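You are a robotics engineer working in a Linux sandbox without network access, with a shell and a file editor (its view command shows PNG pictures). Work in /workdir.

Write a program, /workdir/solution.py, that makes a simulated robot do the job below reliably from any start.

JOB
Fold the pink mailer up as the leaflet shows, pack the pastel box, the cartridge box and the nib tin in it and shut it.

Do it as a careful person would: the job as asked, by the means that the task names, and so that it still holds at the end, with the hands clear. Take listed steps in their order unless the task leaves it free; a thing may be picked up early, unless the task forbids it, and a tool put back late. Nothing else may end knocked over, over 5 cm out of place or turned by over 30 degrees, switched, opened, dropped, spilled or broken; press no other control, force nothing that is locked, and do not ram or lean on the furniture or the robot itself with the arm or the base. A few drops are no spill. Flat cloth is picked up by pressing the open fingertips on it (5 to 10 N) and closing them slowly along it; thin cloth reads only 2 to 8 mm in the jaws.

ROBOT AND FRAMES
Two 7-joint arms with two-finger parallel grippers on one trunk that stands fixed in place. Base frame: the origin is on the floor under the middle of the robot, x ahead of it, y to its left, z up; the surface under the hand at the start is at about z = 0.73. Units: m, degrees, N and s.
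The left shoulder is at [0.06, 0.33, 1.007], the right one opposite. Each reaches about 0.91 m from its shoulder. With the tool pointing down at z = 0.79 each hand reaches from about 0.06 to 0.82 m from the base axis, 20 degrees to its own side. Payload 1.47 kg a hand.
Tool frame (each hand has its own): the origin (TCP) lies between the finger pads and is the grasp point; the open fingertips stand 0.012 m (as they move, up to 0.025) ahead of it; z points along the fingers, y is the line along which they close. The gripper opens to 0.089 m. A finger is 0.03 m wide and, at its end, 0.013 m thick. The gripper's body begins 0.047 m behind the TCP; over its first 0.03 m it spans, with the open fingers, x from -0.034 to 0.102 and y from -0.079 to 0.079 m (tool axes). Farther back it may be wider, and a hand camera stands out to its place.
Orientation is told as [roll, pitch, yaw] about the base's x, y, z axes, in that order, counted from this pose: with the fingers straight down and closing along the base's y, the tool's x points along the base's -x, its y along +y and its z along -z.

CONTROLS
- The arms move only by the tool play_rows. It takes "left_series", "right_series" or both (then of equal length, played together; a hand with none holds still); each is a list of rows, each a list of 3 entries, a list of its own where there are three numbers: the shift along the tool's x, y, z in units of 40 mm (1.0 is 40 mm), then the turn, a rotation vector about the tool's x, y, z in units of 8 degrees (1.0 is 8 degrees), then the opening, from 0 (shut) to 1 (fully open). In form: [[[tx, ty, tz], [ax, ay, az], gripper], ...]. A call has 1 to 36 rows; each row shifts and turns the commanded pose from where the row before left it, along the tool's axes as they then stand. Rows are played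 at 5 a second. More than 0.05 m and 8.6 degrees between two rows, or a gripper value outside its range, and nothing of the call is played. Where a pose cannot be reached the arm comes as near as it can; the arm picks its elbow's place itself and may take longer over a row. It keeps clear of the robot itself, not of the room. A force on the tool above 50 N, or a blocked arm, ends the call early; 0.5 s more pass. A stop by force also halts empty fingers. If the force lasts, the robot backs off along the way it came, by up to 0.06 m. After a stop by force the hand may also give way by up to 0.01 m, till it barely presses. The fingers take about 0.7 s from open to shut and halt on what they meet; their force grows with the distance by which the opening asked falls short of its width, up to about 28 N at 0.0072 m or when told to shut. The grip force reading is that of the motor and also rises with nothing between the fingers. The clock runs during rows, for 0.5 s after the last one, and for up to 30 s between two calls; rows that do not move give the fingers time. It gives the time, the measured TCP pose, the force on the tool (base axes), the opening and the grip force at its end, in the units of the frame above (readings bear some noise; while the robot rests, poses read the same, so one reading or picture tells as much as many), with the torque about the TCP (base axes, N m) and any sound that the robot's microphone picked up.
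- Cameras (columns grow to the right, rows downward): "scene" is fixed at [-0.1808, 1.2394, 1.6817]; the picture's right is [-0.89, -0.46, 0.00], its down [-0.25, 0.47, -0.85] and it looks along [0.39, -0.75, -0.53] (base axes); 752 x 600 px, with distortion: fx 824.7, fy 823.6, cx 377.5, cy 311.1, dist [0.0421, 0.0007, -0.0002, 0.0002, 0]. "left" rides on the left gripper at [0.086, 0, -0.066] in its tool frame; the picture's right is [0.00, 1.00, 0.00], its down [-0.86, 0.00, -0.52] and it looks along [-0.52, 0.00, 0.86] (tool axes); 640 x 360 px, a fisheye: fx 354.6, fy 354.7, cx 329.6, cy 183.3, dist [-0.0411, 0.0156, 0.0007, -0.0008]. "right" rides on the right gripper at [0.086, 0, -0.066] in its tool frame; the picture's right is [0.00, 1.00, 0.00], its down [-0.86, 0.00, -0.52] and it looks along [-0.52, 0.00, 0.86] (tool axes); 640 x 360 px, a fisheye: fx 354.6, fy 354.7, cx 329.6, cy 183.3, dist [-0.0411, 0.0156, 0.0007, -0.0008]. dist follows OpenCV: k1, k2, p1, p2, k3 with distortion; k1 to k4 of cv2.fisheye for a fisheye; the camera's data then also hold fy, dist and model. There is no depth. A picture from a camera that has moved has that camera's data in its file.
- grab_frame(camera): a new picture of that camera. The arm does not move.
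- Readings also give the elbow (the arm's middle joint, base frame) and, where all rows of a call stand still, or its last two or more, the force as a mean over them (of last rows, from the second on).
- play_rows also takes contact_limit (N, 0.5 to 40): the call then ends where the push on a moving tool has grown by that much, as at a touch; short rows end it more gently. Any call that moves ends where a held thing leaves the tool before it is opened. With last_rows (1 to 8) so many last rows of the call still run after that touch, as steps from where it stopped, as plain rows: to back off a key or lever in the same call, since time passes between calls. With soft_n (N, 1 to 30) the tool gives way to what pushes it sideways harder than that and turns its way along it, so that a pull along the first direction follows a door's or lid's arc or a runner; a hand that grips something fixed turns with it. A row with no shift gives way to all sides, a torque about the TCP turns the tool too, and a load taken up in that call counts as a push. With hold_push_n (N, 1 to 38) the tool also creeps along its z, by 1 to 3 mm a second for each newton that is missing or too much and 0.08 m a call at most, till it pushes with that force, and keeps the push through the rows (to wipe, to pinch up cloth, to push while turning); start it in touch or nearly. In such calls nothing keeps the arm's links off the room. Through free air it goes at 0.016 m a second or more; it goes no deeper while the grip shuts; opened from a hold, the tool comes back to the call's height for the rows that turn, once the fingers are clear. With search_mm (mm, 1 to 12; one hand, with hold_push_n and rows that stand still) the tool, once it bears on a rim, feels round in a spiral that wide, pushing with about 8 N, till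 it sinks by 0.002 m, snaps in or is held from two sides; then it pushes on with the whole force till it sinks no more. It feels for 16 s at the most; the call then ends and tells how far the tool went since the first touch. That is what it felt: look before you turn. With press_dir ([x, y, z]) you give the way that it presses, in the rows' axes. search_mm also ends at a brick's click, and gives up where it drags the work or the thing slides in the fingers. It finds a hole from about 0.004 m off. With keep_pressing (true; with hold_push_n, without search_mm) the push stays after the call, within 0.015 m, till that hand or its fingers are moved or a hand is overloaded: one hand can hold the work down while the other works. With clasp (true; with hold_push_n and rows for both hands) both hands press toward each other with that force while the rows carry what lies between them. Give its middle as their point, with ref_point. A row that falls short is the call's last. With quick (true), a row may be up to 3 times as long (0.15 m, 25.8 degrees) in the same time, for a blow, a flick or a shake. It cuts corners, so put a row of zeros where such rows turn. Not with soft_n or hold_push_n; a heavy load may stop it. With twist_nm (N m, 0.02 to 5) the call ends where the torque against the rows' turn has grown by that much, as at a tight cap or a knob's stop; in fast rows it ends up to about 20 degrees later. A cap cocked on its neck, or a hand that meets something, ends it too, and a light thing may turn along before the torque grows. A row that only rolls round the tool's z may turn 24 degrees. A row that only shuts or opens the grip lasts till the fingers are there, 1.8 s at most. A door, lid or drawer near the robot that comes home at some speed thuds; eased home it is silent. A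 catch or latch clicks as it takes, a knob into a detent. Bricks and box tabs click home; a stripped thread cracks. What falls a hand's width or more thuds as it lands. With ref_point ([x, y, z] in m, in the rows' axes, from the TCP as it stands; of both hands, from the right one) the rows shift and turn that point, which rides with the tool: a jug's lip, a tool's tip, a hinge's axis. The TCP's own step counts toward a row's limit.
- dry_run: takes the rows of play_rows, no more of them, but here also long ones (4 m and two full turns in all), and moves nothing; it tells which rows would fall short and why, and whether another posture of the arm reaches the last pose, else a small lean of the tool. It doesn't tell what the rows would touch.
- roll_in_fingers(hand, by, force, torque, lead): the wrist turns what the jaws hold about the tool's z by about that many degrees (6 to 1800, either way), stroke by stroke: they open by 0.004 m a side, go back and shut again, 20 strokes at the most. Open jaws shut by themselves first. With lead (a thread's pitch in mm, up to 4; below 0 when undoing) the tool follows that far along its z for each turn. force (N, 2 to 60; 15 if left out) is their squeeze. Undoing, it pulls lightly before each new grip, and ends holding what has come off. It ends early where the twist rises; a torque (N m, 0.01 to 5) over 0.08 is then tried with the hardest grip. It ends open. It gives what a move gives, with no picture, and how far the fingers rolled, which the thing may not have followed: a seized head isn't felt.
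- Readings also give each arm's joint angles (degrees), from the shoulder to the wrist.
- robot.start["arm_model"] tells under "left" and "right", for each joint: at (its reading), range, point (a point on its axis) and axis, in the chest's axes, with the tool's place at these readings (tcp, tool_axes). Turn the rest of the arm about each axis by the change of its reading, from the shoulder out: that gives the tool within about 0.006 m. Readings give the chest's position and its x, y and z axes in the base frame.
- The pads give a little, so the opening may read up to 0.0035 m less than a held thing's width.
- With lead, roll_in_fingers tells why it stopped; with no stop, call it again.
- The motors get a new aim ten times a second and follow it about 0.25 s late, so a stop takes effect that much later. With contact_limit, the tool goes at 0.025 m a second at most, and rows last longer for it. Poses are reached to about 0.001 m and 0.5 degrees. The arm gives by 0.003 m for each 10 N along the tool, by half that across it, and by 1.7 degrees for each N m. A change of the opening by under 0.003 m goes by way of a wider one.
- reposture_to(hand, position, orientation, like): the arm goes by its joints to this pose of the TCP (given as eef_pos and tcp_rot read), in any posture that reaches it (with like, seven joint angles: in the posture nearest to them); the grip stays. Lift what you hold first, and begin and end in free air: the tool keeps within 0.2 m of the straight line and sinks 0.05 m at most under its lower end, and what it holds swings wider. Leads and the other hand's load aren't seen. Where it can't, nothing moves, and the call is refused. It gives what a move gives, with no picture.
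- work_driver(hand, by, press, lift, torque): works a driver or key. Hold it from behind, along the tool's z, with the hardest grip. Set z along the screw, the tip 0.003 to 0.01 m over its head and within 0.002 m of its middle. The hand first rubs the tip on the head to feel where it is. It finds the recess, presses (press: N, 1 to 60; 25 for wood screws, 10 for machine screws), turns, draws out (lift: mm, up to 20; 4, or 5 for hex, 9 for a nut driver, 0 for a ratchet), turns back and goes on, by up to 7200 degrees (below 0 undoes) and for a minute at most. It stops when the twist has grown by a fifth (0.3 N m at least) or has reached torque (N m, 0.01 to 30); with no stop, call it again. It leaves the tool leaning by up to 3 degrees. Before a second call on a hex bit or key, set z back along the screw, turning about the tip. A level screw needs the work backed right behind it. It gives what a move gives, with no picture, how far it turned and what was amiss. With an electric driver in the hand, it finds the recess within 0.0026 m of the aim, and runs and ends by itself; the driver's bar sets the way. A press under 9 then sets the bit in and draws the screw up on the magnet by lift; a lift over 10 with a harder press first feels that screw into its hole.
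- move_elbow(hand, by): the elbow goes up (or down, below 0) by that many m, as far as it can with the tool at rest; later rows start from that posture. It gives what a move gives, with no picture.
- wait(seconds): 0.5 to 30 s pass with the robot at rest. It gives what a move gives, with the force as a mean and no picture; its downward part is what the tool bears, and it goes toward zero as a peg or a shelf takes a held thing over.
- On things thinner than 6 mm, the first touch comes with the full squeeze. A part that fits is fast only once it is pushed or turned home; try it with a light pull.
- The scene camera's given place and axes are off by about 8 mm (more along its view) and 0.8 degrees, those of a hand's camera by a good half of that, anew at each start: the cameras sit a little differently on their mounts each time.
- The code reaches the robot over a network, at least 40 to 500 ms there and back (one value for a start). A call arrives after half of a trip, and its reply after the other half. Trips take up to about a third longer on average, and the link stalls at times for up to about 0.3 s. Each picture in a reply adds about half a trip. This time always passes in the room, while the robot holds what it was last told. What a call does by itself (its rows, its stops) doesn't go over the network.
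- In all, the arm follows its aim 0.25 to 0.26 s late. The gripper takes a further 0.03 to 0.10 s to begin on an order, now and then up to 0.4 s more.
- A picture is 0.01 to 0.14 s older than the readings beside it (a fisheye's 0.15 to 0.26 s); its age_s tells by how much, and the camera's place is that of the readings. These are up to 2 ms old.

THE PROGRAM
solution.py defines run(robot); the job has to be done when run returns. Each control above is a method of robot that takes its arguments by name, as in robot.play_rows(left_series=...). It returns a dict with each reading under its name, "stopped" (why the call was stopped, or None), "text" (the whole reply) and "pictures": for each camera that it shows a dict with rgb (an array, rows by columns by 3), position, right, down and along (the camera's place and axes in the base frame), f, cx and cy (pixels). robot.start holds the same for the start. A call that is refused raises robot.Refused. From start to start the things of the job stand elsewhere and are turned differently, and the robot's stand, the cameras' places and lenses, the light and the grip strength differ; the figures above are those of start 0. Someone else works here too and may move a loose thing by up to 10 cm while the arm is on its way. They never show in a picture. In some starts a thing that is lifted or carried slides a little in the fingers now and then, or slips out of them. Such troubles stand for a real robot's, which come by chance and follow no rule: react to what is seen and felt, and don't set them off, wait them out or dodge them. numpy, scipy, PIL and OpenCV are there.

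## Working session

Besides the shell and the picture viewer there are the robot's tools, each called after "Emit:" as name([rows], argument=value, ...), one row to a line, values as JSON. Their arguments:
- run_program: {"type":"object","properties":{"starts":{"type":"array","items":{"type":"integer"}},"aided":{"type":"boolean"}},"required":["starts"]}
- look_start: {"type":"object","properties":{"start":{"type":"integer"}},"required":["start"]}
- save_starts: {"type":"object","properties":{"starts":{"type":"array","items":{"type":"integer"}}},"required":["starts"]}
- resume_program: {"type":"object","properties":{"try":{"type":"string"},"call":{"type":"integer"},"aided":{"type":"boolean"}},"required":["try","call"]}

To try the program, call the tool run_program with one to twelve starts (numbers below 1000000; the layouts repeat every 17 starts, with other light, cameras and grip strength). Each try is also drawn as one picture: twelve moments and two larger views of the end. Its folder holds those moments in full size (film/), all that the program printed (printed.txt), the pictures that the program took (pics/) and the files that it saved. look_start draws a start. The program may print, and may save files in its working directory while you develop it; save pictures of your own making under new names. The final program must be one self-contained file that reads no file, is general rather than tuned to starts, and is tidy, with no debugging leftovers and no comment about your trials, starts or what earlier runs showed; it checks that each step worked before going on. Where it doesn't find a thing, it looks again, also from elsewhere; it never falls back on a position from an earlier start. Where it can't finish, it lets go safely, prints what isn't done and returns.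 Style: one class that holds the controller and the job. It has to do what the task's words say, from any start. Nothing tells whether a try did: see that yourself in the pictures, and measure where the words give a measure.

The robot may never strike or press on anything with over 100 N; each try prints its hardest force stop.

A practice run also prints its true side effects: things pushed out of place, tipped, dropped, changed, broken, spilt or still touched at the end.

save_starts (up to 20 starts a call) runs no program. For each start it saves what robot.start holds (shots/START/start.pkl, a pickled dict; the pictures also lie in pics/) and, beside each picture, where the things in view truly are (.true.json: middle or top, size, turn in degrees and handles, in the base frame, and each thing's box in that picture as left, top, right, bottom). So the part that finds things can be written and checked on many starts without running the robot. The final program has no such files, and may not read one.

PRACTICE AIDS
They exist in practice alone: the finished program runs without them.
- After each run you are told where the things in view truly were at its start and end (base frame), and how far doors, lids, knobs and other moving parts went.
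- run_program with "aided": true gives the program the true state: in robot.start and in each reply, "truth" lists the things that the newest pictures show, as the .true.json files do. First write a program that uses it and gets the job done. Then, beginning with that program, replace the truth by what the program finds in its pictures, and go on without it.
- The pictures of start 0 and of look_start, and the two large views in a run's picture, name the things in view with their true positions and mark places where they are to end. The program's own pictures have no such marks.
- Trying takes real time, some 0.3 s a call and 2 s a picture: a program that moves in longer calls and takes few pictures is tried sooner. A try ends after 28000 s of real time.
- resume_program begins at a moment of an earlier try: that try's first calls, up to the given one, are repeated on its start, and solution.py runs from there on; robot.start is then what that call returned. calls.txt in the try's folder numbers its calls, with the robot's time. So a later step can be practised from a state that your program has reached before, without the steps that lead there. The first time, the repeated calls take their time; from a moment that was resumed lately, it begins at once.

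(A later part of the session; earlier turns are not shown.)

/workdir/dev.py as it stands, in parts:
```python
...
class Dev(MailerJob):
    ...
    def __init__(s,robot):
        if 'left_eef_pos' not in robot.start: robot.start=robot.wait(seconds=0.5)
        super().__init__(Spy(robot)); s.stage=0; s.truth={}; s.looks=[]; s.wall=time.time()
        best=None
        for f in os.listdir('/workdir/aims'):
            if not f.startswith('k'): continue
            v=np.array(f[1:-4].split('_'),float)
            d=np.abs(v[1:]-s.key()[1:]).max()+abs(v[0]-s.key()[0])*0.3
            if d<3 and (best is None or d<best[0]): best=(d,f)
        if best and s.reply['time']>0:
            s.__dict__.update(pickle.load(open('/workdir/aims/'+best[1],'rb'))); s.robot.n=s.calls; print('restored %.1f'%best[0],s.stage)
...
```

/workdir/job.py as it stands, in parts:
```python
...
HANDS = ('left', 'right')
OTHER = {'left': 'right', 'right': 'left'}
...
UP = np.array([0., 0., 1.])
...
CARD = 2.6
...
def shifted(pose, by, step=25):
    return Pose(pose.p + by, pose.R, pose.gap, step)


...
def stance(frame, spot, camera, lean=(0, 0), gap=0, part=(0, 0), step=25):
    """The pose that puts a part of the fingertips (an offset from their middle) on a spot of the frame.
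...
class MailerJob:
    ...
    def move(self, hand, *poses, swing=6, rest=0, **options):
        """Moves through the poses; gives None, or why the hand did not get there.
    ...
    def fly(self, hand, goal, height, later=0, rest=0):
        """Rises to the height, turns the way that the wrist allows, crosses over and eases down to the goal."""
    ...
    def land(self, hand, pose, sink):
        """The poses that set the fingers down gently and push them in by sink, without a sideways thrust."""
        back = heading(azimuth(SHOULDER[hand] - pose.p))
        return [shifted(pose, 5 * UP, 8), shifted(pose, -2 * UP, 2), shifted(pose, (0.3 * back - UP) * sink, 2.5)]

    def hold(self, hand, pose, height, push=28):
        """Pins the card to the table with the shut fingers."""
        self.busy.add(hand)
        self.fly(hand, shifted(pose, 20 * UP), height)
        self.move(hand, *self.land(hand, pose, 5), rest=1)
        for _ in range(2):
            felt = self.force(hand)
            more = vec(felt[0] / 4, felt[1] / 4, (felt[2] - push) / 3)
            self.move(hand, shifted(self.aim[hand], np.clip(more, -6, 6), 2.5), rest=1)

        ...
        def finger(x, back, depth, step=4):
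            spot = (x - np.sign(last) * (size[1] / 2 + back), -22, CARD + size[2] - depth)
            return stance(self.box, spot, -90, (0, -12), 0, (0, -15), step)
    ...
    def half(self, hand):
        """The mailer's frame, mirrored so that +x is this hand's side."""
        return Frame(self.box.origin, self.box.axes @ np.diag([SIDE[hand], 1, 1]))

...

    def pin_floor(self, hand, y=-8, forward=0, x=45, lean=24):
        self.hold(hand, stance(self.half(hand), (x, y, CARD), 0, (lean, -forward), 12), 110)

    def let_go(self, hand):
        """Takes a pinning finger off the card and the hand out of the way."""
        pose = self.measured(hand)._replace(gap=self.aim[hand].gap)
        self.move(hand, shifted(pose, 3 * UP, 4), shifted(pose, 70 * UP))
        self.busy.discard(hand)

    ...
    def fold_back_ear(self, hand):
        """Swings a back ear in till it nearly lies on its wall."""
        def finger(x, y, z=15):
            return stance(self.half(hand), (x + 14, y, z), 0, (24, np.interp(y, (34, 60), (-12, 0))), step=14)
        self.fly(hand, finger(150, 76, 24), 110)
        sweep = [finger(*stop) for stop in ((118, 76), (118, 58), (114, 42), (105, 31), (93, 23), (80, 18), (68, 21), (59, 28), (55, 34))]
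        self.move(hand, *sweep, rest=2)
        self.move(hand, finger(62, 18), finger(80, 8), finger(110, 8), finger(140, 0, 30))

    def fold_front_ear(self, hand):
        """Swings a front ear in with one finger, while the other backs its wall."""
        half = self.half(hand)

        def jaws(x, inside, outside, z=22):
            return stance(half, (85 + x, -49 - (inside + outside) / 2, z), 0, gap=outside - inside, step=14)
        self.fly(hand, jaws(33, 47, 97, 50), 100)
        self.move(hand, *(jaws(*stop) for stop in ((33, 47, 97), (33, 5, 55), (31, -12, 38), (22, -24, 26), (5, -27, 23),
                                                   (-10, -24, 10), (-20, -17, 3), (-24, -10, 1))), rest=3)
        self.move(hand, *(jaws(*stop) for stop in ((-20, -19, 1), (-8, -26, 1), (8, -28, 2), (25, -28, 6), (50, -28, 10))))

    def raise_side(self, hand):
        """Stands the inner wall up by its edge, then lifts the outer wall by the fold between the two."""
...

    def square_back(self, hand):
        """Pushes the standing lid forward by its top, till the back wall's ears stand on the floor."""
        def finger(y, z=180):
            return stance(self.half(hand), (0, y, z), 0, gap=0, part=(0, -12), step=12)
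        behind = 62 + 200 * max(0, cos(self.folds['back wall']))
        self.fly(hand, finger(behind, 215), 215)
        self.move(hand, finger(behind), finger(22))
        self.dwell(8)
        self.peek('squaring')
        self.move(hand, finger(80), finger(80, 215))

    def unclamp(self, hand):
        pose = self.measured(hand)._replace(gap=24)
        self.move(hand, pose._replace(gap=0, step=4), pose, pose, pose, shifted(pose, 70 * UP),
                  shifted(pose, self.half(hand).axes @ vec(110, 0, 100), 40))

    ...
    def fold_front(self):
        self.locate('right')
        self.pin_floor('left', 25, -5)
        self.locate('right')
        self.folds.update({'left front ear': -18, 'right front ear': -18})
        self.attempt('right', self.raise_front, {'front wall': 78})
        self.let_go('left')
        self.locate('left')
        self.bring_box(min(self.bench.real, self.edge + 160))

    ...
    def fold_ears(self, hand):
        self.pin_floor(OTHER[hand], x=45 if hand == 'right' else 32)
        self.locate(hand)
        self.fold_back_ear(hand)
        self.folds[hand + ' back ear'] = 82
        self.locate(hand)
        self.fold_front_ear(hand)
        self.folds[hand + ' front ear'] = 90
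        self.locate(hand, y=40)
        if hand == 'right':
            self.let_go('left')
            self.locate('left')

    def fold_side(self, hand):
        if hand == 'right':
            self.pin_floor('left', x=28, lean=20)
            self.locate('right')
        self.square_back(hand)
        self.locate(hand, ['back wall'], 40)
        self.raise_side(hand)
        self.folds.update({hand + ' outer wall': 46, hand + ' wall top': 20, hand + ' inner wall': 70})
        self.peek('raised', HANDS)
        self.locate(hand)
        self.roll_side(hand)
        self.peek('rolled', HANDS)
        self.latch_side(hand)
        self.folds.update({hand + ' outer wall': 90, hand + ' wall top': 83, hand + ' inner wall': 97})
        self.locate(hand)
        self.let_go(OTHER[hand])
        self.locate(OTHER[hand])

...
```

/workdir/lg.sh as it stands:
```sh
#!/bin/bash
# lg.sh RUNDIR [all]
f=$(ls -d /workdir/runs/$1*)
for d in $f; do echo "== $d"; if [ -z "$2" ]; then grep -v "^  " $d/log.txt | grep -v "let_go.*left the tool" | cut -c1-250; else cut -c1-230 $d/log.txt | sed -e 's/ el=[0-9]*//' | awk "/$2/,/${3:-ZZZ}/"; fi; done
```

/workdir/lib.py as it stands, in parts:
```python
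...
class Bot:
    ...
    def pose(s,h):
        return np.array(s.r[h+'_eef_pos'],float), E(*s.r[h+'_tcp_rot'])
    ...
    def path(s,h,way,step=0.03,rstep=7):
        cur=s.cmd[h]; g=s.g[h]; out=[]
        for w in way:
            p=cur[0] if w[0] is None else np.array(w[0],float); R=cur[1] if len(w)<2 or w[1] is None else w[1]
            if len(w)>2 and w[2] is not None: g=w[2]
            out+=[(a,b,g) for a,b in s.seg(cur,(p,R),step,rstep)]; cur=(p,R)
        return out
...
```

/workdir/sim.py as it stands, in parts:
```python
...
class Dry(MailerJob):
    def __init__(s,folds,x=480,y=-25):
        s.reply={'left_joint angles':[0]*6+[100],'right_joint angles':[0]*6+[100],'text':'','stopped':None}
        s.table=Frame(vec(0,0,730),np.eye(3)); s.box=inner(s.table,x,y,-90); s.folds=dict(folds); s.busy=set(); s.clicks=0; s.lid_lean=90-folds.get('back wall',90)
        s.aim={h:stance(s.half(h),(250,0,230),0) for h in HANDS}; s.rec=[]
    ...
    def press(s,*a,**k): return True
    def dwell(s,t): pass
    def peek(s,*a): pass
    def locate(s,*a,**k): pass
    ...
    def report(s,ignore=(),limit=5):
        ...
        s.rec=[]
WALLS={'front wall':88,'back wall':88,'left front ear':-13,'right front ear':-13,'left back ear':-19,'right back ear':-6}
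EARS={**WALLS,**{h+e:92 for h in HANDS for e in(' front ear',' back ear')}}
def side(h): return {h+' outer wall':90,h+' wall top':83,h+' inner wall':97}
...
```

```bash
cd /workdir; python3 - <<'E'
import re
s=open('job.py').read()
s=s.replace("""    def pin_floor(self, hand, y=-8, forward=0, x=45, lean=24):
        self.hold(hand, stance(self.half(hand), (x, y, CARD), 0, (lean, -forward), 12), 110)
""","""    def pin_floor(self, hand, x=46, y=-3, lean=(16, -5), gap=6):
        self.hold(hand, stance(self.half(hand), (x, y, CARD), 0, lean, gap, (15, -gap / 2)), 110)
""")
s=s.replace("self.pin_floor('left', 25, -5)","self.pin_floor('left', 59, 25, (24, 5), 12)")
s=s.replace("self.pin_floor(OTHER[hand], x=45 if hand == 'right' else 32)","self.pin_floor(OTHER[hand])")
s=s.replace("self.pin_floor('left', x=28, lean=20)","self.pin_floor('left')")
old=s[s.index("        def finger(x, y, z=15):"):s.index("    def fold_front_ear")]
new='''        def finger(x, y, z=15):
            return stance(self.half(hand), (x + 14, y, z), 0, (26, -24), step=14)
        self.fly(hand, finger(150, 92, 24), 110)
        sweep = (122, 92), (120, 60), (114, 42), (105, 31), (93, 23), (80, 18), (68, 20), (59, 26), (56, 30)
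        self.move(hand, *(finger(*stop) for stop in sweep))
        self.dwell(6)
        self.move(hand, finger(60, 16), finger(70, 2), finger(110, -4), finger(140, -10, 30))

'''
s=s.replace(old,new)
open('job.py','w').write(s)
s=open('sim.py').read()
s=s.replace("    def dwell(s,t): pass","    def dwell(s,t): pass\n    def hold(s,h,p,height,push=0): s.busy.add(h); s.fly(h,shifted(p,20*UP),height); s.move(h,p)")
open('sim.py','w').write(s)
E
cat > /tmp/t.py <<'E'
import sys; sys.path.insert(0,'/workdir')
from sim import *
for F in (WALLS,{**EARS,**side('left'),'back wall':91,'front wall':91}):
    d=Dry(F); print('pin'); d.pin_floor('left'); d.report(limit=8)
d=Dry(WALLS)
print('back ear'); d.fold_back_ear('right'); d.report(['right back ear'],8)
d.fold_back_ear('left'); d.report(['left back ear'],8)
E
python3 /tmp/t.py
```

```text
pin
   pin_floor:871 palm tuck 4 [-31.6  -0.2 110. ]
   pin_floor:871 palm lid 7 [-31.6  -0.2   7. ]
   pin_floor:871 palm left wing 8 [-31.6  -0.2   7. ]
   left reach 433..530 twist 104..128
pin
   pin_floor:871 palm tuck -6 [-31.6  -0.2 110. ]
   pin_floor:871 palm lid 2 [-31.6  -0.2  67. ]
   pin_floor:871 palm left wing 3 [-31.6  -0.2  67. ]
   pin_floor:871 knuckle front wall 6 [-31.6  -0.2   7. ]
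   left reach 433..530 twist 104..128
back ear
   fold_back_ear:936 block right wing 6 [136.  92.  15.]
   fold_back_ear:936 palm right front ear 1 [82. 20. 15.]
   fold_back_ear:936 palm front wall 3 [73. 26. 15.]
   fold_back_ear:936 palm right wing 2 [70. 30. 15.]
   fold_back_ear:938 palm front wall 2 [72. 23. 15.]
   fold_back_ear:938 palm right front ear -2 [74. 16. 15.]
   fold_back_ear:938 knuckle front wall 6 [79.  9. 15.]
   fold_back_ear:938 knuckle right front ear -0 [84.  2. 15.]
   right reach 295..531 twist -108..-92
   fold_back_ear:936 block left wing 6 [-136.   92.   15.]
   fold_back_ear:936 palm left front ear 1 [-82.  20.  15.]
   fold_back_ear:936 palm front wall 3 [-73.  26.  15.]
   fold_back_ear:936 palm left wing 2 [-70.  30.  15.]
   fold_back_ear:938 palm front wall 2 [-72.  23.  15.]
   fold_back_ear:938 palm left front ear -2 [-74.  16.  15.]
   fold_back_ear:938 knuckle front wall 6 [-79.   9.  15.]
   fold_back_ear:938 knuckle left front ear 0 [-84.   2.  15.]
   left reach 304..546 twist 99..116
```

```bash
cd /workdir; python3 - <<'E'
s=open('job.py').read()
s=s.replace("""x=46, y=-3, lean=(16, -5), gap=6):
        self.hold(hand, stance(self.half(hand), (x, y, CARD), 0, lean, gap, (15, -gap / 2)), 110)""","""x=46, y=-7, lean=(15, -6), gap=6):
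        self.hold(hand, stance(self.half(hand), (x, y, CARD), 0, lean, gap, (15, 0)), 110)""")
s=s.replace("""        self.fly(hand, shifted(pose, 20 * UP), height)
        self.move(hand, *self.land(hand, pose, 5), rest=1)""","""        self.fly(hand, shifted(pose, -100 * pose.R[:, 2]), height)
        self.move(hand, shifted(pose, -20 * pose.R[:, 2], 20), *self.land(hand, pose, 5), rest=1)""")
s=s.replace("self.move(hand, shifted(pose, 3 * UP, 4), shifted(pose, 70 * UP))","self.move(hand, shifted(pose, 3 * UP, 4), shifted(pose, -100 * pose.R[:, 2]))")
s=s.replace("""        def finger(x, y, z=15):
            return stance(self.half(hand), (x + 14, y, z), 0, (26, -24), step=14)
        self.fly(hand, finger(150, 92, 24), 110)""","""        def finger(x, y, z=24):
            return stance(self.half(hand), (x + 14, y, z), 0, (26, -27), step=14)
        self.fly(hand, finger(150, 92), 110)""")
s=s.replace("finger(60, 16), finger(70, 2), finger(110, -4), finger(140, -10, 30))","finger(59, 21, 26), finger(68, 12, 30), finger(82, 6, 36), finger(104, 6, 44), finger(140, 0, 60))")
open('job.py','w').write(s)
E
python3 /tmp/t.py
```

```text
pin
   pin_floor:871 knuckle front wall 1 [-31.5  -7.2   6.5]
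   left reach 433..524 twist 104..128
pin
   pin_floor:871 palm tuck 1 [-31.5  -7.2 110. ]
   pin_floor:871 knuckle front wall -2 [-31.5  -7.2   6.5]
   left reach 433..524 twist 104..128
back ear
   fold_back_ear:936 palm right front ear 5 [82. 20. 24.]
   fold_back_ear:936 palm front wall 7 [70. 30. 24.]
   fold_back_ear:936 palm right wing 6 [70. 30. 24.]
   fold_back_ear:938 palm right front ear 3 [73. 21. 26.]
   right reach 292..531 twist -109..-92
   fold_back_ear:936 palm left front ear 5 [-73.  26.  24.]
   fold_back_ear:936 palm front wall 6 [-70.  30.  24.]
   fold_back_ear:936 palm left wing 6 [-70.  30.  24.]
   fold_back_ear:938 palm left front ear 4 [-73.  21.  26.]
   left reach 301..546 twist 100..117
```

```bash
cd /workdir; sed -i 's/s.fly(h,shifted(p,20\*UP),height); s.move(h,p)/s.fly(h,shifted(p,-100*p.R[:,2]),height); s.move(h,p)/' sim.py; sed -i 's/x=46, y=-7, lean=(15, -6), gap=6/x=46, y=-4, lean=(15, -5), gap=4/' job.py; python3 /tmp/t.py | head -9
python3 - <<'E'
s=open('/workdir/job.py').read()
s=s.replace("""        self.square_back(hand)
        self.locate(hand, ['back wall'], 40)
""","""        if self.folds['back wall'] < 82:
            self.square_back(hand)
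            self.locate(hand, ['back wall'], 40)
""")
s=s.replace("self.folds[hand + ' back ear'] = 82","self.folds[hand + ' back ear'] = 92")
open('/workdir/job.py','w').write(s)
E
cat solution.py
```

```text
pin
   pin_floor:871 knuckle front wall 6 [-31.5  -4.2   6.5]
   left reach 433..504 twist 104..126
pin
   pin_floor:871 palm tuck 7 [-57.4 -12.8 110. ]
   pin_floor:871 knuckle front wall 3 [-31.5  -4.2   6.5]
   pin_floor:871 palm lid 7 [-31.5  -4.2   6.5]
   pin_floor:871 palm left wing 8 [-31.5  -4.2   6.5]
   left reach 433..504 twist 104..126
import sys; sys.path.insert(0,'/workdir')
from dev import *
def run(robot):
    Dev(robot).go(7)
```

Emit:
resume_program(try="115_start0", call=132, aided=true)

```text
start 0: the program ran to its end; ended at 637 s after 114 calls; force stops 0; side effects: none; picture: runs/116_start0/film.png
truly, at the start (base frame, m): pink mailer middle [0.336, -0.126, 0.731], turned -103.0 degrees; pastel box middle [0.499, 0.161, 0.739], turned -111.0 degrees; pink mailer inside top [0.34, -0.126, 0.733], turned -103.0 degrees; cartridge box middle [0.599, 0.105, 0.738], turned -114.0 degrees; nib tin middle [0.302, 0.188, 0.738], turned -58.0 degrees; pink mailer tuck flap middle [0.553, -0.175, 0.731], turned to -0.0 degrees (shut 90.0, open 0.0); pink mailer lid middle [0.484, -0.159, 0.731], turned to -0.0 degrees (shut 90.0, open 0.0); pink mailer right lid wing middle [0.463, -0.254, 0.731], turned to 0.0 degrees (shut 90.0, open 0.0); pink mailer left lid wing middle [0.506, -0.065, 0.731], turned to 0.0 degrees (shut 90.0, open 0.0); pink mailer back wall middle [0.411, -0.143, 0.731], turned to -0.0 degrees (shut 90.0, open 0.0); mailer leaflet middle [0.752, -0.064, 0.863], turned -92.0 degrees; pink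 mailer right back ear middle [0.386, -0.246, 0.731], turned to 0.0 degrees (shut 90.0, open 0.0); pink mailer left back ear middle [0.433, -0.039, 0.731], turned to 0.0 degrees (shut 90.0, open 0.0); teal art marker cap middle [0.42, 0.289, 0.74], turned 82.0 degrees; yellow art marker cap middle [0.328, 0.286, 0.74], turned 102.0 degrees; pink mailer right outer wall middle [0.31, -0.239, 0.731], turned to -0.0 degrees (shut 90.0, open 0.0)
truly, at the end (base frame, m): pink mailer middle [0.483, -0.023, 0.731], turned -88.0 degrees; pastel box middle [0.518, 0.267, 0.739], turned 90.0 degrees; pink mailer inside top [0.487, -0.023, 0.733], turned -88.0 degrees; cartridge box middle [0.631, 0.23, 0.738], turned 90.0 degrees; nib tin middle [0.53, 0.363, 0.738], turned -90.0 degrees; pink mailer left lid wing middle [0.531, 0.076, 0.834], turned to 0.2 degrees (shut 90.0, open 0.0); pink mailer right lid wing middle [0.539, -0.118, 0.834], turned to 0.3 degrees (shut 90.0, open 0.0); pink mailer left wall top middle [0.479, 0.062, 0.787], turned to 81.1 degrees (shut 90.0, open 0.0); pink mailer right wall top middle [0.486, -0.108, 0.787], turned to 81.8 degrees (shut 90.0, open 0.0); pink mailer tuck flap middle [0.536, -0.021, 0.905], turned to 1.3 degrees (shut 90.0, open 0.0); pink mailer left front ear middle [0.448, 0.061, 0.76], turned to 89.5 degrees (shut 90.0, open 0.0); pink mailer right front ear middle [0.454, -0.109, 0.76], turned to 89.3 degrees (shut 90.0, open 0.0); pink mailer left outer wall middle [0.479, 0.065, 0.759], turned to 89.5 degrees (shut 90.0, open 0.0); pink mailer left inner wall middle [0.48, 0.058, 0.761], turned to 98.0 degrees (shut 90.0, open 0.0); pink mailer right outer wall middle [0.486, -0.112, 0.759], turned to 89.5 degrees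 (shut 90.0, open 0.0); pink mailer right inner wall middle [0.486, -0.104, 0.761], turned to 97.3 degrees (shut 90.0, open 0.0)
truly, parts that move: pink mailer tuck flap turns from 90 (shut) to 0 (open) degrees: -0 at the start, -0 to 3.7 on the way, 1.3 at the end; pink mailer lid turns from 90 (shut) to 0 (open) degrees: -0 at the start, -0.1 to 4.3 on the way, 0.6 at the end; pink mailer right lid wing turns from 90 (shut) to 0 (open) degrees: 0 at the start, 0 to 0.4 on the way, 0.3 at the end; pink mailer left lid wing turns from 90 (shut) to 0 (open) degrees: 0 at the start, 0 to 0.3 on the way, 0.2 at the end; pink mailer back wall turns from 90 (shut) to 0 (open) degrees: -0 at the start, -0 to 92.9 on the way, 87.8 at the end; pink mailer right back ear turns from 90 (shut) to 0 (open) degrees: 0 at the start, -38.6 to 144.9 on the way, 89.4 at the end; pink mailer left back ear turns from 90 (shut) to 0 (open) degrees: 0 at the start, -37.8 to 145.8 on the way, 89.4 at the end; pink mailer right outer wall turns from 90 (shut) to 0 (open) degrees: -0 at the start, -0 to 90.5 on the way, 89.5 at the end
restored 2.0 3
DONE 7
```

```bash
cd /workdir; ./lg.sh 116; sed -i 's/go(7)/go(10)/' solution.py
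```

```text
== /workdir/runs/116_start0
SEE 138 r fold_ears:1136 [477.8 -23.9 -89.9] err [-0.1 -1.2  0.1] q=0.90/0.2 fw=77/85 bw=85/86 l=5/1 rfe=-0/-16 rbe=-9/-6 lfe=-13/-16 lbe=-20/-19
SEE 144 r fold_ears:1139 [478.5 -24.5 -90. ] err [ 0.3 -0.6  0.4] q=0.91/0.2 fw=77/85 bw=76/77 l=7/1 rfe=-0/-16 rbe=95/84 lfe=-11/-16 lbe=-20/-19
SEE 149 r fold_ears:1142 [480.9 -24.6 -89.2] err [ 0.4 -0.9 -0.2] q=0.95/0.3 fw=83/85 bw=77/77 l=1/1 rfe=94/91 rbe=83/84 lfe=-11/-16 lbe=-20/-19
SEE 152 l fold_ears:1145 [480.8 -24.5 -89.2] err [ 0.1 -0.4 -0.3] q=0.95/0.2 fw=77/ bw=75/ l=13/1 rfe=98/91 rbe=82/84 lfe=0/-16 lbe=-21/
MARK after fold_ears ['right'] call 153 t 410.6 wall 45
SEE 159 l fold_ears:1136 [481.  -24.2 -89.3] err [ 0.2 -1.  -0.1] q=0.95/0.2 fw=77/83 bw=74/77 l=13/1 rfe=102/91 rbe=82/84 lfe=0/-16 lbe=-21/
SEE 165 l fold_ears:1139 [481.7 -23.9 -89.2] err [ 0.  -1.3  0. ] q=0.92/0.2 fw=77/83 bw=75/78 l=10/1 rfe=95/91 rbe=82/84 lfe=-5/-16 lbe=95/84
SEE 170 l fold_ears:1142 [485.4 -25.3 -90.8] err [ 0.3 -0.7  0.1] q=0.94/0.3 fw=81/82 bw=78/78 l=0/1 rfe=95/91 rbe=82/84 lfe=94/92 lbe=83/84
MARK after fold_ears ['left'] call 171 t 458.7 wall 84
PEEK 175 squaring [482.  -23.  -87.9] tilt 0 fw=81 bw=93 l=4 t=4 rfe=91 rbe=84 lfe=92 lbe=84
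SEE 178 l fold_side:1153 [481.9 -24.  -87.7] err [ 0.9 -0.1  0.2] q=0.97/0.2 fw=79/81 bw=84/89 l=13/2 rfe=95/91 rbe=85/84 lfe=95/92 lbe=77/84
PEEK 189 raised [483.  -23.8 -88.1] tilt 0 fw=81 bw=87 rfe=91 rbe=84 lfe=92 lbe=84 liw=40
SEE 191 l fold_side:1157 [482.2 -22.9 -88. ] err [-1.  -0.8 -0.1] q=0.92/0.3 fw=76/81 bw=86/87 l=4/1 rfe=98/91 rbe=85/84 lfe=93/92 lbe=79/84 low=35/ lwt=61/ liw=117/
PEEK 195 rolled [483.2 -23.4 -87.9] tilt 0 fw=81 bw=86 rfe=91 rbe=84 lfe=88 lbe=89 low=86 lwt=9 liw=122
!  198 left latch_side:1009<fold_side:1160 stopped in row 4 (left hand): the held thing left the tool; the commanded pose is now the measured one
!  202 left latch_side:1009<fold_side:1160 heard: click
SEE 206 l fold_side:1162 [481.9 -21.7 -87.8] err [-0.4 -1.2 -0.1] q=0.97/0.3 fw=76/82 bw=83/88 l=11/1 rfe=97/91 rbe=85/84 lfe=99/90 lbe=81/ low=88/ lwt=83/81 liw=97/98
SEE 209 r fold_side:1164 [481.6 -22.2 -87.9] err [ 0.2 -1.5  0.2] q=0.96/0.2 fw=83/ bw=86/ l=5/1 rfe=97/91 rbe=88/84 lfe=92/90 lbe=80/89 low=89/90 lwt=84/81 liw=97/98
MARK after fold_side ['left'] call 210 t 554.6 wall 188
SEE 216 r fold_side:1150 [481.7 -22.4 -87.9] err [ 0.1 -1.3  0.2] q=0.98/0.2 fw=81/82 bw=86/88 l=5/1 rfe=97/91 rbe=91/84 lfe=95/90 lbe=89/89 low=88/90 lwt=84/81 liw=97/98
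PEEK 227 raised [483.2 -22.2 -88.3] tilt 0 fw=82 bw=88 rfe=91 riw=40 lfe=90 lbe=89 low=90 lwt=81 liw=98
SEE 229 r fold_side:1157 [482.5 -22.8 -88.2] err [ 0.5 -1.5 -0.1] q=0.96/0.4 fw=81/82 bw=86/88 l=4/1 rfe=97/91 rbe=91/84 row=39/ rwt=17/ riw=69/ lfe=97/90 lbe=89/89 low=87/90 lwt=84/81 liw=97/98
PEEK 233 rolled [483.8 -22.4 -88.3] tilt 0 fw=82 bw=88 rfe=91 rbe=90 row=90 rwt=9 riw=118 lfe=90 lbe=89 low=90 lwt=81 liw=98
!  236 right latch_side:1009<fold_side:1160 stopped in row 5 (right hand): the held thing left the tool; the commanded pose is now the measured one
!  238 right latch_side:1009<fold_side:1160 heard: click
SEE 242 r fold_side:1162 [483.2 -23.7 -88.5] err [ 0.5 -0.9 -0.3] q=0.97/0.3 fw=81/82 bw=85/88 l=6/1 rfe=96/89 rbe=90/ row=87/ rwt=83/ riw=97/97 lfe=99/90 lbe=89/89 low=86/90 lwt=84/81 liw=97/98
SEE 245 l fold_side:1164 [481.5 -22.9 -87.8] err [-0.1 -1.2  0. ] q=0.96/0.3 fw=84/ bw=87/ l=3/ rfe=98/89 rbe=90/ row=87/90 rwt=88/82 riw=97/97 lfe=89/90 lbe=89/ low=88/90 lwt=83/81 liw=97/98
MARK after fold_side ['right'] call 246 t 636.6 wall 274
```

```bash
cd /workdir; python3 - <<'E'
s=open('/workdir/job.py').read()
old=s[s.index("    def square_back(self, hand):"):s.index("    def unclamp")]
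new='''    def square_walls(self, hand):
        """Pushes the back wall, by the lid's top, and then the front wall inward till their ears stand on the floor."""
        def behind(y, z):
            return stance(self.half(hand), (0, y, z), 0, part=(0, -12), step=14)

        def before(y, z):
            return stance(self.half(hand), (56, y, z), 0, (18, 0), part=(0, 12), step=10)
        self.fly(hand, behind(125, 215), 215)
        self.move(hand, behind(125, 180), behind(26, 180), rest=8)
        self.move(hand, behind(80, 180), behind(80, 215))
        self.fly(hand, before(-80, 70), 215)
        self.move(hand, before(-80, 38), before(-46, 38), rest=8)
        self.move(hand, before(-70, 38), before(-70, 80))
        self.folds.update({'front wall': 87, 'back wall': 88, 'lid': 1})

'''
s=s.replace(old,new)
old=s[s.index("        if self.folds['back wall'] < 82:"):s.index("        self.raise_side(hand)")]
s=s.replace(old,"""        if hand == 'left':
            self.square_walls(hand)
            self.locate(hand)
""")
s=s.replace("self.folds[hand + ' back ear'] = 92","self.folds.update({hand + ' back ear': 84, 'back wall': 78})")
s=s.replace("self.peek('raised', HANDS)","pass").replace("self.peek('rolled', HANDS)","pass")
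s=s.replace("self.folds.update({hand + ' outer wall': 46, hand + ' wall top': 20, hand + ' inner wall': 70})","self.folds.update({hand + ' outer wall': 40, hand + ' wall top': 12, hand + ' inner wall': 68})")
s=s.replace("        pass\n","")
open('/workdir/job.py','w').write(s)
E
cat > /tmp/t.py <<'E'
import sys; sys.path.insert(0,'/workdir')
from sim import *
d=Dry({**EARS,'back wall':76,'front wall':80}); d.square_walls('left'); d.folds={**EARS,'back wall':76,'front wall':80}; d.report(limit=8)
E
python3 /tmp/t.py
```

```text
   left reach 388..661 twist 104..132
```

Emit:
resume_program(try="115_start0", call=132, aided=true)

```text
start 0: the program ran to its end; ended at 917 s after 218 calls; force stops 0; side effects: none; picture: runs/117_start0/film.png
truly, at the start (base frame, m): pink mailer middle [0.336, -0.126, 0.731], turned -103.0 degrees; pastel box middle [0.499, 0.161, 0.739], turned -111.0 degrees; pink mailer inside top [0.34, -0.126, 0.733], turned -103.0 degrees; cartridge box middle [0.599, 0.105, 0.738], turned -114.0 degrees; nib tin middle [0.302, 0.188, 0.738], turned -58.0 degrees; pink mailer tuck flap middle [0.553, -0.175, 0.731], turned to -0.0 degrees (shut 90.0, open 0.0); pink mailer lid middle [0.484, -0.159, 0.731], turned to -0.0 degrees (shut 90.0, open 0.0); pink mailer right lid wing middle [0.463, -0.254, 0.731], turned to 0.0 degrees (shut 90.0, open 0.0); pink mailer left lid wing middle [0.506, -0.065, 0.731], turned to 0.0 degrees (shut 90.0, open 0.0); pink mailer back wall middle [0.411, -0.143, 0.731], turned to -0.0 degrees (shut 90.0, open 0.0); mailer leaflet middle [0.752, -0.064, 0.863], turned -92.0 degrees; pink mailer right back ear middle [0.386, -0.246, 0.731], turned to 0.0 degrees (shut 90.0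, open 0.0); pink mailer left back ear middle [0.433, -0.039, 0.731], turned to 0.0 degrees (shut 90.0, open 0.0); teal art marker cap middle [0.42, 0.289, 0.74], turned 82.0 degrees; yellow art marker cap middle [0.328, 0.286, 0.74], turned 102.0 degrees; pink mailer right outer wall middle [0.31, -0.239, 0.731], turned to -0.0 degrees (shut 90.0, open 0.0)
truly, at the end (base frame, m): pink mailer left wall top middle [0.494, 0.066, 0.787], turned to 78.7 degrees (shut 90.0, open 0.0); pink mailer right wall top middle [0.486, -0.105, 0.787], turned to 79.9 degrees (shut 90.0, open 0.0); pink mailer left lid wing middle [0.494, 0.056, 0.765], turned to 92.4 degrees (shut 90.0, open 0.0); pink mailer left outer wall middle [0.494, 0.069, 0.759], turned to 89.6 degrees (shut 90.0, open 0.0); pink mailer left inner wall middle [0.493, 0.062, 0.761], turned to 100.4 degrees (shut 90.0, open 0.0); pink mailer right lid wing middle [0.487, -0.096, 0.765], turned to 92.5 degrees (shut 90.0, open 0.0); pink mailer right outer wall middle [0.486, -0.108, 0.759], turned to 89.6 degrees (shut 90.0, open 0.0); pink mailer right inner wall middle [0.486, -0.101, 0.761], turned to 99.3 degrees (shut 90.0, open 0.0); pink mailer lid middle [0.49, -0.02, 0.785], turned to 90.7 degrees (shut 90.0, open 0.0); pink mailer tuck flap middle [0.443, -0.018, 0.759], turned to 88.9 degrees (shut 90.0, open 0.0); pink mailer front wall middle [0.44, -0.017, 0.759], turned to 89.1 degrees (shut 90.0, open 0.0); pink mailer back wall middle [0.538, -0.022, 0.759], turned to 91.4 degrees (shut 90.0, open 0.0); teal art marker cap middle [0.42, 0.289, 0.74], turned 82.0 degrees; yellow art marker cap middle [0.328, 0.286, 0.74], turned 102.0 degrees; orange art marker cap middle [0.436, 0.341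, 0.74], turned 89.0 degrees; blue art marker cap middle [0.307, 0.336, 0.74], turned 102.0 degrees
truly, parts that move: pink mailer tuck flap turns from 90 (shut) to 0 (open) degrees: -0 at the start, -0.1 to 121.3 on the way, 88.9 at the end; pink mailer lid turns from 90 (shut) to 0 (open) degrees: -0 at the start, -4.5 to 91.4 on the way, 90.7 at the end; pink mailer right lid wing turns from 90 (shut) to 0 (open) degrees: 0 at the start, 0 to 172 on the way, 92.5 at the end; pink mailer left lid wing turns from 90 (shut) to 0 (open) degrees: 0 at the start, 0 to 172 on the way, 92.4 at the end; pink mailer back wall turns from 90 (shut) to 0 (open) degrees: -0 at the start, -0 to 92.9 on the way, 91.4 at the end; pink mailer right back ear turns from 90 (shut) to 0 (open) degrees: 0 at the start, -6.5 to 145 on the way, 89.4 at the end; pink mailer left back ear turns from 90 (shut) to 0 (open) degrees: 0 at the start, -19.2 to 144.5 on the way, 89.4 at the end; pink mailer right outer wall turns from 90 (shut) to 0 (open) degrees: -0 at the start, -0 to 90.5 on the way, 89.6 at the end
restored 2.0 3
DONE 10
```

```bash
cd /workdir; ./lg.sh 117
```

```text
== /workdir/runs/117_start0
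SEE 138 r fold_ears:1140 [477.7 -23.9 -89.9] err [-0.1 -1.3  0.1] q=0.95/0.2 fw=88/86 bw=84/86 l=5/1 rfe=-12/-16 rbe=-8/-6 lfe=-16/-16 lbe=-20/-19
SEE 144 r fold_ears:1143 [478.5 -24.  -90. ] err [-0.  -0.7  0.3] q=0.87/0.2 fw=75/86 bw=79/78 l=2/1 rfe=-5/-16 rbe=86/85 lfe=-10/-16 lbe=-20/-19
SEE 149 r fold_ears:1146 [481.  -23.9 -89.3] err [ 0.4 -0.1 -0. ] q=0.92/0.3 fw=83/85 bw=78/78 l=1/1 rfe=94/94 rbe=84/85 lfe=-10/-16 lbe=-20/-19
SEE 152 l fold_ears:1149 [480.1 -23.4 -89.1] err [ 0.3 -0.7  0.1] q=0.94/0.2 fw=78/ bw=76/ l=11/1 rfe=98/94 rbe=81/85 lfe=0/-16 lbe=-21/
MARK after fold_ears ['right'] call 153 t 410.4 wall 46
SEE 159 l fold_ears:1140 [480.1 -23.2 -89.3] err [ 0.2 -0.8 -0.1] q=0.95/0.2 fw=77/83 bw=76/78 l=11/1 rfe=102/94 rbe=81/85 lfe=-3/-16 lbe=-21/
SEE 165 l fold_ears:1143 [480.9 -23.1 -89.1] err [ 0.1 -1.  -0.1] q=0.95/0.2 fw=77/83 bw=76/79 l=7/1 rfe=98/94 rbe=81/85 lfe=-3/-16 lbe=86/84
SEE 170 l fold_ears:1146 [485.2 -24.4 -90.7] err [ 0.4 -0.7  0.4] q=0.94/0.3 fw=81/83 bw=79/79 l=0/1 rfe=98/94 rbe=81/85 lfe=94/91 lbe=86/84
MARK after fold_ears ['left'] call 171 t 459.7 wall 87
SEE 179 l fold_side:1157 [489.6 -25.2 -94.1] err [-0.1 -0.4 -0. ] q=0.98/0.2 fw=72/83 bw=86/87 l=7/1 rfe=101/94 rbe=81/85 lfe=92/91 lbe=88/84
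SEE 193 l fold_side:1160 [489.4 -24.6 -94.3] err [-0.9 -0.7 -0.2] q=0.94/0.4 fw=77/83 bw=83/86 l=9/1 rfe=105/94 rbe=81/85 lfe=91/91 lbe=88/84 low=38/ lwt=15/ liw=67/
!  198 left latch_side:1013<fold_side:1162 stopped in row 5 (left hand): the held thing left the tool; the commanded pose is now the measured one
!  201 left latch_side:1013<fold_side:1162 heard: click
SEE 205 l fold_side:1164 [489.2 -23.6 -94.2] err [-0.2 -0.7 -0. ] q=0.98/0.3 fw=76/82 bw=83/86 l=8/1 rfe=97/94 rbe=81/85 lfe=87/89 lbe=88/ low=88/ lwt=83/82 liw=97/97
SEE 208 r fold_side:1166 [486.5 -23.7 -94.5] err [-0.  -0.6  0.5] q=0.97/0.2 fw=83/ bw=85/ l=3/1 rfe=97/94 rbe=83/85 lfe=88/89 lbe=87/89 low=88/90 lwt=87/82 liw=97/97
MARK after fold_side ['left'] call 209 t 556.8 wall 184
SEE 215 r fold_side:1154 [487.3 -23.8 -94.6] err [-0.  -0.6  0.2] q=0.97/0.2 fw=83/82 bw=85/86 l=5/1 rfe=96/94 rbe=85/85 lfe=90/89 lbe=87/89 low=86/90 lwt=87/82 liw=97/97
SEE 229 r fold_side:1160 [488.6 -22.1 -95.3] err [-0.5 -1.3 -0.4] q=0.94/0.4 fw=82/82 bw=83/86 l=5/1 rfe=96/94 rbe=88/85 row=40/ rwt=-6/ riw=47/ lfe=92/89 lbe=87/89 low=86/90 lwt=87/82 liw=97/97
!  234 right latch_side:1013<fold_side:1162 heard: click
SEE 238 r fold_side:1164 [491.3 -23.3 -94.4] err [ 0.2 -0.8 -0.2] q=0.95/0.3 fw=82/82 bw=82/86 l=10/1 rfe=96/89 rbe=87/ row=88/ rwt=83/ riw=97/96 lfe=94/89 lbe=87/89 low=85/90 lwt=87/82 liw=97/97
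SEE 241 l fold_side:1166 [489.  -22.  -93.8] err [-0.3 -0.7 -0.1] q=0.93/0.3 fw=84/ bw=84/ l=5/ rfe=100/89 rbe=88/ row=86/90 rwt=89/83 riw=97/96 lfe=94/89 lbe=86/ low=89/90 lwt=87/82 liw=97/97
MARK after fold_side ['right'] call 242 t 639.1 wall 263
SEE 247 l fold_lid_flaps:1170 [489.4 -21.2 -93.9] err [-0.8 -0.8 -0.3] q=0.96/0.3 fw=82/82 bw=83/86 l=8/1 rfe=93/90 rbe=87/90 row=87/90 rwt=91/83 riw=97/98 lfe=94/ lbe=81/ low=89/ lwt=87/ liw=97/97
SEE 261 l fold_lid_flaps:1180 [489.7 -23.3 -94.3] err [ 0.3 -1.3 -0.3] q=0.94/0.3 fw=85/ bw=85/ l=4/ t=58/56 rfe=95/89 rbe=87/89 row=87/90 rwt=88/80 riw=97/99 lfe=94/89 lbe=81/ low=88/90 lwt=87/82 liw=97/ lwi=96/93
SEE 266 r fold_lid_flaps:1182 [490.4 -25.1 -94. ] err [ 0.4 -0.9  0.2] q=0.95/0.3 fw=82/82 bw=82/88 l=12/-1 t=58/56 rfe=95/ rbe=80/ row=88/ rwt=88/ riw=97/ lfe=97/90 lbe=81/90 low=89/90 lwt=89/81 liw=97/99 lwi=96/93
SEE 276 r fold_lid_flaps:1188 [490.  -24.3 -94.4] err [ 0.5 -1.2 -0.2] q=0.94/0.3 fw=83/ bw=81/ l=9/ t=58/56 rfe=95/89 rbe=79/ row=88/ rwt=90/80 riw=98/ rwi=97/93 lfe=100/89 lbe=90/89 low=88/90 lwt=92/80 liw=97/100 lwi=96/92
MARK after fold_lid_flaps [] call 277 t 745.8 wall 350
SEE 283 l pack:1192 [490.9 -24.5 -94.5] err [ 0.6 -1.  -0.2] q=0.96/0.3 fw=84/82 bw=81/86 l=9/-1 t=58/56 rfe=98/89 rbe=79/89 row=88/90 rwt=83/80 riw=98/99 rwi=97/93 lfe=89/ lbe=89/ low=88/ lwt=80/ liw=97/ lwi=100/92
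THING 285 pastel box pick:675<pack:1197 [517.6 263.3  89.7] 0.95 ([0.518, 0.267, 0.739], 90.0, 0)
SEE 299 l pack:1202 [492.4 -24.  -94.3] err [-0.2 -0.9 -0.2] q=0.96/0.3 fw=83/82 bw=82/86 l=7/-1 t=58/56 rfe=93/89 rbe=89/89 row=87/90 rwt=86/80 riw=98/99 rwi=97/93 lfe=89/ lbe=79/ low=88/ lwt=80/ liw=97/ lwi=104/92
THING 301 cartridge box pick:675<pack:1197 [630.5 229.9  89.9] 0.97 ([0.631, 0.23, 0.738], 90.0, 0)
SEE 315 l pack:1202 [492.9 -24.1 -94.1] err [ 0.1 -1.1 -0.3] q=0.95/0.3 fw=84/82 bw=82/86 l=6/-1 t=58/56 rfe=96/89 rbe=89/89 row=88/90 rwt=90/80 riw=98/99 rwi=91/93 lfe=88/ lbe=80/ low=88/ lwt=80/ liw=97/ lwi=96/92
THING 317 nib tin pick:675<pack:1197 [529.6 360.7  90.1] 0.90 ([0.53, 0.363, 0.738], -90.0, 0)
SEE 329 l pack:1202 [493.8 -23.9 -93.9] err [-0.1 -0.6 -0.2] q=0.95/0.3 fw=82/82 bw=83/86 l=5/-1 t=58/56 rfe=101/90 rbe=89/89 row=87/90 rwt=83/80 riw=98/99 rwi=92/93 lfe=89/ lbe=80/ low=88/ lwt=80/ liw=97/ lwi=99/92
MARK after pack [] call 330 t 875.1 wall 484
!  333 left shut_lid:1085<shut:1205 stopped in row 11 (left hand): the held thing left the tool; the commanded pose is now the measured one
!  336 left shut_lid:1086<shut:1205 stopped in row 5 (left hand): the held thing left the tool; the commanded pose is now the measured one
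SEE 344 l shut:1207 [488.4 -21.1 -92.6] err [ 0.2 -0.7  0.1] q=0.96/0.3 fw=88/89 bw=90/91 l=83/91 t=89/89 rfe=95/91 rbe=89/90 row=88/90 rwt=86/80 riw=98/99 rwi=92/92 lfe=88/ lbe=84/ low=88/ lwt=80/79 liw=97/ lwi=99/
SEE 349 r shut:1209 [489.  -20.2 -92.6] err [ 0.6 -0.9  0.1] q=0.95/0.3 fw=90/ bw=90/ l=83/ t=88/ rfe=95/89 rbe=89/ row=89/90 rwt=85/80 riw=98/99 rwi=92/92 lfe=88/89 lbe=84/89 low=88/90 lwt=80/79 liw=97/100 lwi=100/92
MARK after shut [] call 350 t 916.4 wall 525
```

```bash
cd /workdir; ./lg.sh 117 '^  133' 'SEE 138' | cut -c1-190;  ./lg.sh 117 'SEE 149' 'SEE 159' | cut -c1-190; ./lg.sh 117 'MARK after fold_ears ..left' 'SEE 179' | cut -c1-190; ./lg.sh 117 'SEE 193' 'SEE 205' | cut -c1-190
```

```text
== /workdir/runs/117_start0
  133 l t=358 fly:377<hold:387 tip=[-60.3 -12.1 103.5] err=[-3.   0.6  0.8] F=[-0.5 -1.1 -0.2] gap=4.2 q=[-39, 23, 72, 132, -23, 30, 138] oF=[1.  0.  0.1]
  134 l t=362 hold:388<pin_floor:871 tip=[-33.2  -2.9   6.9] err=[-0.8  2.3  5.4] F=[-3.2 -0.5 10.3] gap=4.2 q=[-12, 34, 44, 127, -38, 19, 149] oF=[-0.9  0.4 -1. ]
  135 l t=363 hold:392<pin_floor:871 tip=[-33.2  -2.4   6.7] err=[ 0.   2.9 11.1] F=[-3.7 -4.5 23. ] gap=4.2 q=[-12, 34, 44, 127, -38, 19, 149] oF=[-0.1  0.6 -0.4]
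  136 l t=364 hold:392<pin_floor:871 tip=[-33.4  -3.5   6.7] err=[ 0.8  2.9 12.6] F=[-2.5 -5.4 24.1] gap=1.2 q=[-12, 34, 43, 127, -38, 18, 149] oF=[ 0.4 -0.1 -0.3]
  137 r t=367 fly:377<fold_ears:1140 tip=[141.8 -72.1 197.6] err=[ 1.8 -2.1  0.3] F=[ 0.1 -0.1 -0.2] gap=89.0 q=[5, -16, 19, 137, 6, 58, 145] oF=[-2.6 -5.1 23.2]
SEE 138 r fold_ears:1140 [477.7 -23.9 -89.9] err [-0.1 -1.3  0.1] q=0.95/0.2 fw=88/86 bw=84/86 l=5/1 rfe=-12/-16 rbe=-8/-6 lfe=-16/-16 lbe=-20/-19
== /workdir/runs/117_start0
SEE 149 r fold_ears:1146 [481.  -23.9 -89.3] err [ 0.4 -0.1 -0. ] q=0.92/0.3 fw=83/85 bw=78/78 l=1/1 rfe=94/94 rbe=84/85 lfe=-10/-16 lbe=-20/-19
  150 l t=406 let_go:876<fold_ears:1148 tip=[-62.7 -12.4 103.8] err=[-3.6  1.   1.7] F=[ 1.3 -0.  -0.7] gap=4.0 q=[-40, 22, 72, 133, -22, 28, 137] oF=[-0.7 -0.2  0.9]
  151 l t=408 fly:377<fold_ears:1149 tip=[-141.1  -68.4  196.6] err=[-1.1  1.6 -0.6] F=[-0.1 -0.4  0.7] gap=88.6 q=[-34, -20, 60, 131, 20, 60, 141] oF=[ 0.1 -0.2  0.1]
SEE 152 l fold_ears:1149 [480.1 -23.4 -89.1] err [ 0.3 -0.7  0.1] q=0.94/0.2 fw=78/ bw=76/ l=11/1 rfe=98/94 rbe=81/85 lfe=0/-16 lbe=-21/
MARK after fold_ears ['right'] call 153 t 410.4 wall 46
  154 r t=414 fly:377<hold:387 tip=[ 57.8 -12.5 103.5] err=[0.5 0.2 0.7] F=[ 0.1 -0.  -0.3] gap=3.6 q=[-84, -11, 112, 134, 38, 35, 88] oF=[-0.9 -0.9  0.3]
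  155 r t=417 hold:388<pin_floor:871 tip=[31.9 -4.1  6.6] err=[-0.5  1.2  5.1] F=[ 1.2 -3.1 11. ] gap=4.0 q=[-102, -31, 134, 128, 67, 33, 69] oF=[-0.5  0.6 -0.5]
  156 r t=419 hold:392<pin_floor:871 tip=[31.8 -4.1  6.5] err=[-0.7  1.9 10.6] F=[ 1.  -4.4 20.4] gap=3.5 q=[-102, -31, 134, 128, 67, 33, 69] oF=[0.7 0.7 0. ]
  157 r t=420 hold:392<pin_floor:871 tip=[31.7 -5.5  6.4] err=[-1.1  1.7 12.9] F=[ 3.1 -7.8 28.3] gap=1.2 q=[-102, -31, 134, 128, 67, 33, 69] oF=[-0.4  1.   1.1]
  158 l t=422 fly:377<fold_ears:1140 tip=[-141.4  -69.6  196.7] err=[-1.5  0.4 -0.5] F=[-0.3 -0.1 -0.2] gap=88.6 q=[-33, -20, 60, 132, 21, 60, 141] oF=[ 2.2 -8.3 28.3]
SEE 159 l fold_ears:1140 [480.1 -23.2 -89.3] err [ 0.2 -0.8 -0.1] q=0.95/0.2 fw=77/83 bw=76/78 l=11/1 rfe=102/94 rbe=81/85 lfe=-3/-16 lbe=-21/
== /workdir/runs/117_start0
MARK after fold_ears ['left'] call 171 t 459.7 wall 87
  172 l t=462 fly:377<square_walls:976 tip=[ -3.7 137.9 216.1] err=[-3.7  0.9  1.1] F=[0.1 0.4 0.2] gap=0.1 q=[10, 50, 46, 53, -34, 87, 135] oF=[ 1.4 -2.4 24.7]
  173 l t=467 square_walls:977<fold_side:1156 tip=[ -4.6  41.2 182.3] err=[-4.6  2.9  2.3] F=[ 0.9  6.7 -1.7] gap=0.1 q=[-5, 34, 55, 91, -30, 70, 145] oF=[ 1.7 -5.9 25. ]
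  174 l t=469 square_walls:978<fold_side:1156 tip=[ -4.   92.1 217.3] err=[-4.   0.   2.3] F=[ 0.  -0.4  0.3] gap=0.1 q=[2, 41, 52, 72, -32, 81, 140] oF=[ 1.1 -2.6 24.2]
  175 l t=473 fly:377<square_walls:979 tip=[-57.2 -91.9  68.8] err=[-1.3  0.  -1.2] F=[ 0.5 -0.4 -0.3] gap=0.1 q=[-20, 7, 57, 143, 22, 24, 106] oF=[ 1.4 -1.9 25. ]
  176 l t=477 square_walls:980<fold_side:1156 tip=[-57.3 -59.3  37.3] err=[-1.4 -1.3 -0.7] F=[-1.2 -6.1  4.3] gap=0.1 q=[-11, 18, 44, 138, 9, 20, 112] oF=[ 1.1  2.9 22.8]
  177 l t=479 square_walls:981<fold_side:1156 tip=[-58.  -81.1  80.5] err=[-2.1  0.8  0.5] F=[ 1.  -0.4  0.2] gap=0.1 q=[-21, 6, 56, 141, 22, 26, 106] oF=[ 1.4  0.9 23.2]
  178 l t=482 fly:377<fold_side:1157 tip=[-143.6  -70.4  198.3] err=[-3.6 -0.5  1.2] F=[-0.  -0.2  0. ] gap=88.5 q=[-15, -13, 44, 131, 10, 58, 147] oF=[ 1.7  0.8 23.2]
SEE 179 l fold_side:1157 [489.6 -25.2 -94.1] err [-0.1 -0.4 -0. ] q=0.98/0.2 fw=72/83 bw=86/87 l=7/1 rfe=101/94 rbe=81/85 lfe=92/91 lbe=88/84
== /workdir/runs/117_start0
SEE 193 l fold_side:1160 [489.4 -24.6 -94.3] err [-0.9 -0.7 -0.2] q=0.94/0.4 fw=77/83 bw=83/86 l=9/1 rfe=105/94 rbe=81/85 lfe=91/91 lbe=88/84 low=38/ lwt=15/ liw=67/
  194 l t=520 fly:377<roll_side:1000 tip=[-204.3    4.7   64.3] err=[-2.1  0.5  2.3] F=[ 0.3 -0.5 -0.9] gap=54.0 q=[-21, 9, 35, 143, 133, 20, -110] oF=[ 1.9  0.5 23.6]
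  195 l t=526 roll_side:1003<fold_side:1161 tip=[-72.9  12.7  48.9] err=[-1.8  0.6  2.8] F=[ 0.2 -1.3  1.1] gap=40.4 q=[102, 46, -53, 124, 125, -2, -62] oF=[ 2.7  0.9 23. ]
  196 l t=529 latch_side:1008<fold_side:1162 tip=[-84.5  28.9  29.9] err=[1.  0.6 1.1] F=[ 4.  -1.   0.1] gap=9.3 q=[102, 52, -55, 124, 127, 4, -62] oF=[ 2.1  1.  22.6]
  197 l t=531 latch_side:1010<fold_side:1162 tip=[-84.3  28.8  30.3] err=[1.  0.7 1.4] F=[ 3.8  0.5 -0.3] gap=10.5 q=[102, 52, -55, 124, 127, 4, -62] oF=[ 1.6  0.9 22.9]
!  198 left latch_side:1013<fold_side:1162 stopped in row 5 (left hand): the held thing left the tool; the commanded pose is now the measured one
  198 l t=533 latch_side:1013<fold_side:1162 tip=[-85.6  29.5  24.5] err=[0. 0. 0.] F=[ 0.7 -0.9 -0.4] gap=9.9 q=[102, 54, -56, 124, 128, 5, -62] oF=[0.3 1.  2.9]
  199 r t=535 latch_side:1013<fold_side:1162 tip=[31.8 -8.1  6.2] err=[-1.   5.2 12.5] F=[ 3.5  0.1 27.5] gap=0.0 q=[-102, -31, 134, 128, 68, 33, 68] oF=[-1.1  1.1 -0.7]
  200 l t=537 latch_side:1013<fold_side:1162 tip=[-85.4  29.3  21.7] err=[-1.   1.4  8.8] F=[-1.3 -4.8 12.3] gap=9.8 q=[101, 53, -54, 123, 127, 4, -61] oF=[ 3.3 -0.5 27.1]
!  201 left latch_side:1013<fold_side:1162 heard: click
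  201 l t=538 latch_side:1013<fold_side:1162 tip=[-85.8  29.5  20.5] err=[-1.3  1.5 10.7] F=[-3.5 -6.2 17.2] gap=9.8 q=[100, 53, -54, 123, 126, 4, -61] oF=[ 2.5  0.2 27.3]
  202 l t=541 latch_side:1016<fold_side:1162 tip=[-191.7  -19.9  204.4] err=[0.3 0.1 4.4] F=[0.6 0.2 0.2] gap=24.4 q=[113, -19, -63, 142, 99, -43, -76] oF=[ 2.9 -1.7 26.6]
  203 l t=546 latch_side:1018<fold_side:1162 tip=[-249.4    0.4  230.5] err=[0.5 0.4 0.5] F=[-0.   0.3  0.4] gap=24.4 q=[20, -2, -7, 116, 0, 66, 99] oF=[ 3.  -1.9 26.7]
  204 l t=548 fly:377<fold_side:1164 tip=[-139.7  -72.   196.4] err=[ 0.3 -2.  -0.7] F=[ 0.1 -0.3 -0.2] gap=88.5 q=[26, -7, 4, 129, 1, 58, 150] oF=[ 2.7 -0.9 26.9]
SEE 205 l fold_side:1164 [489.2 -23.6 -94.2] err [-0.2 -0.7 -0. ] q=0.98/0.3 fw=76/82 bw=83/86 l=8/1 rfe=97/94 rbe=81/85 lfe=87/89 lbe=88/ low=88/ lwt=83/82 liw=97/97
```

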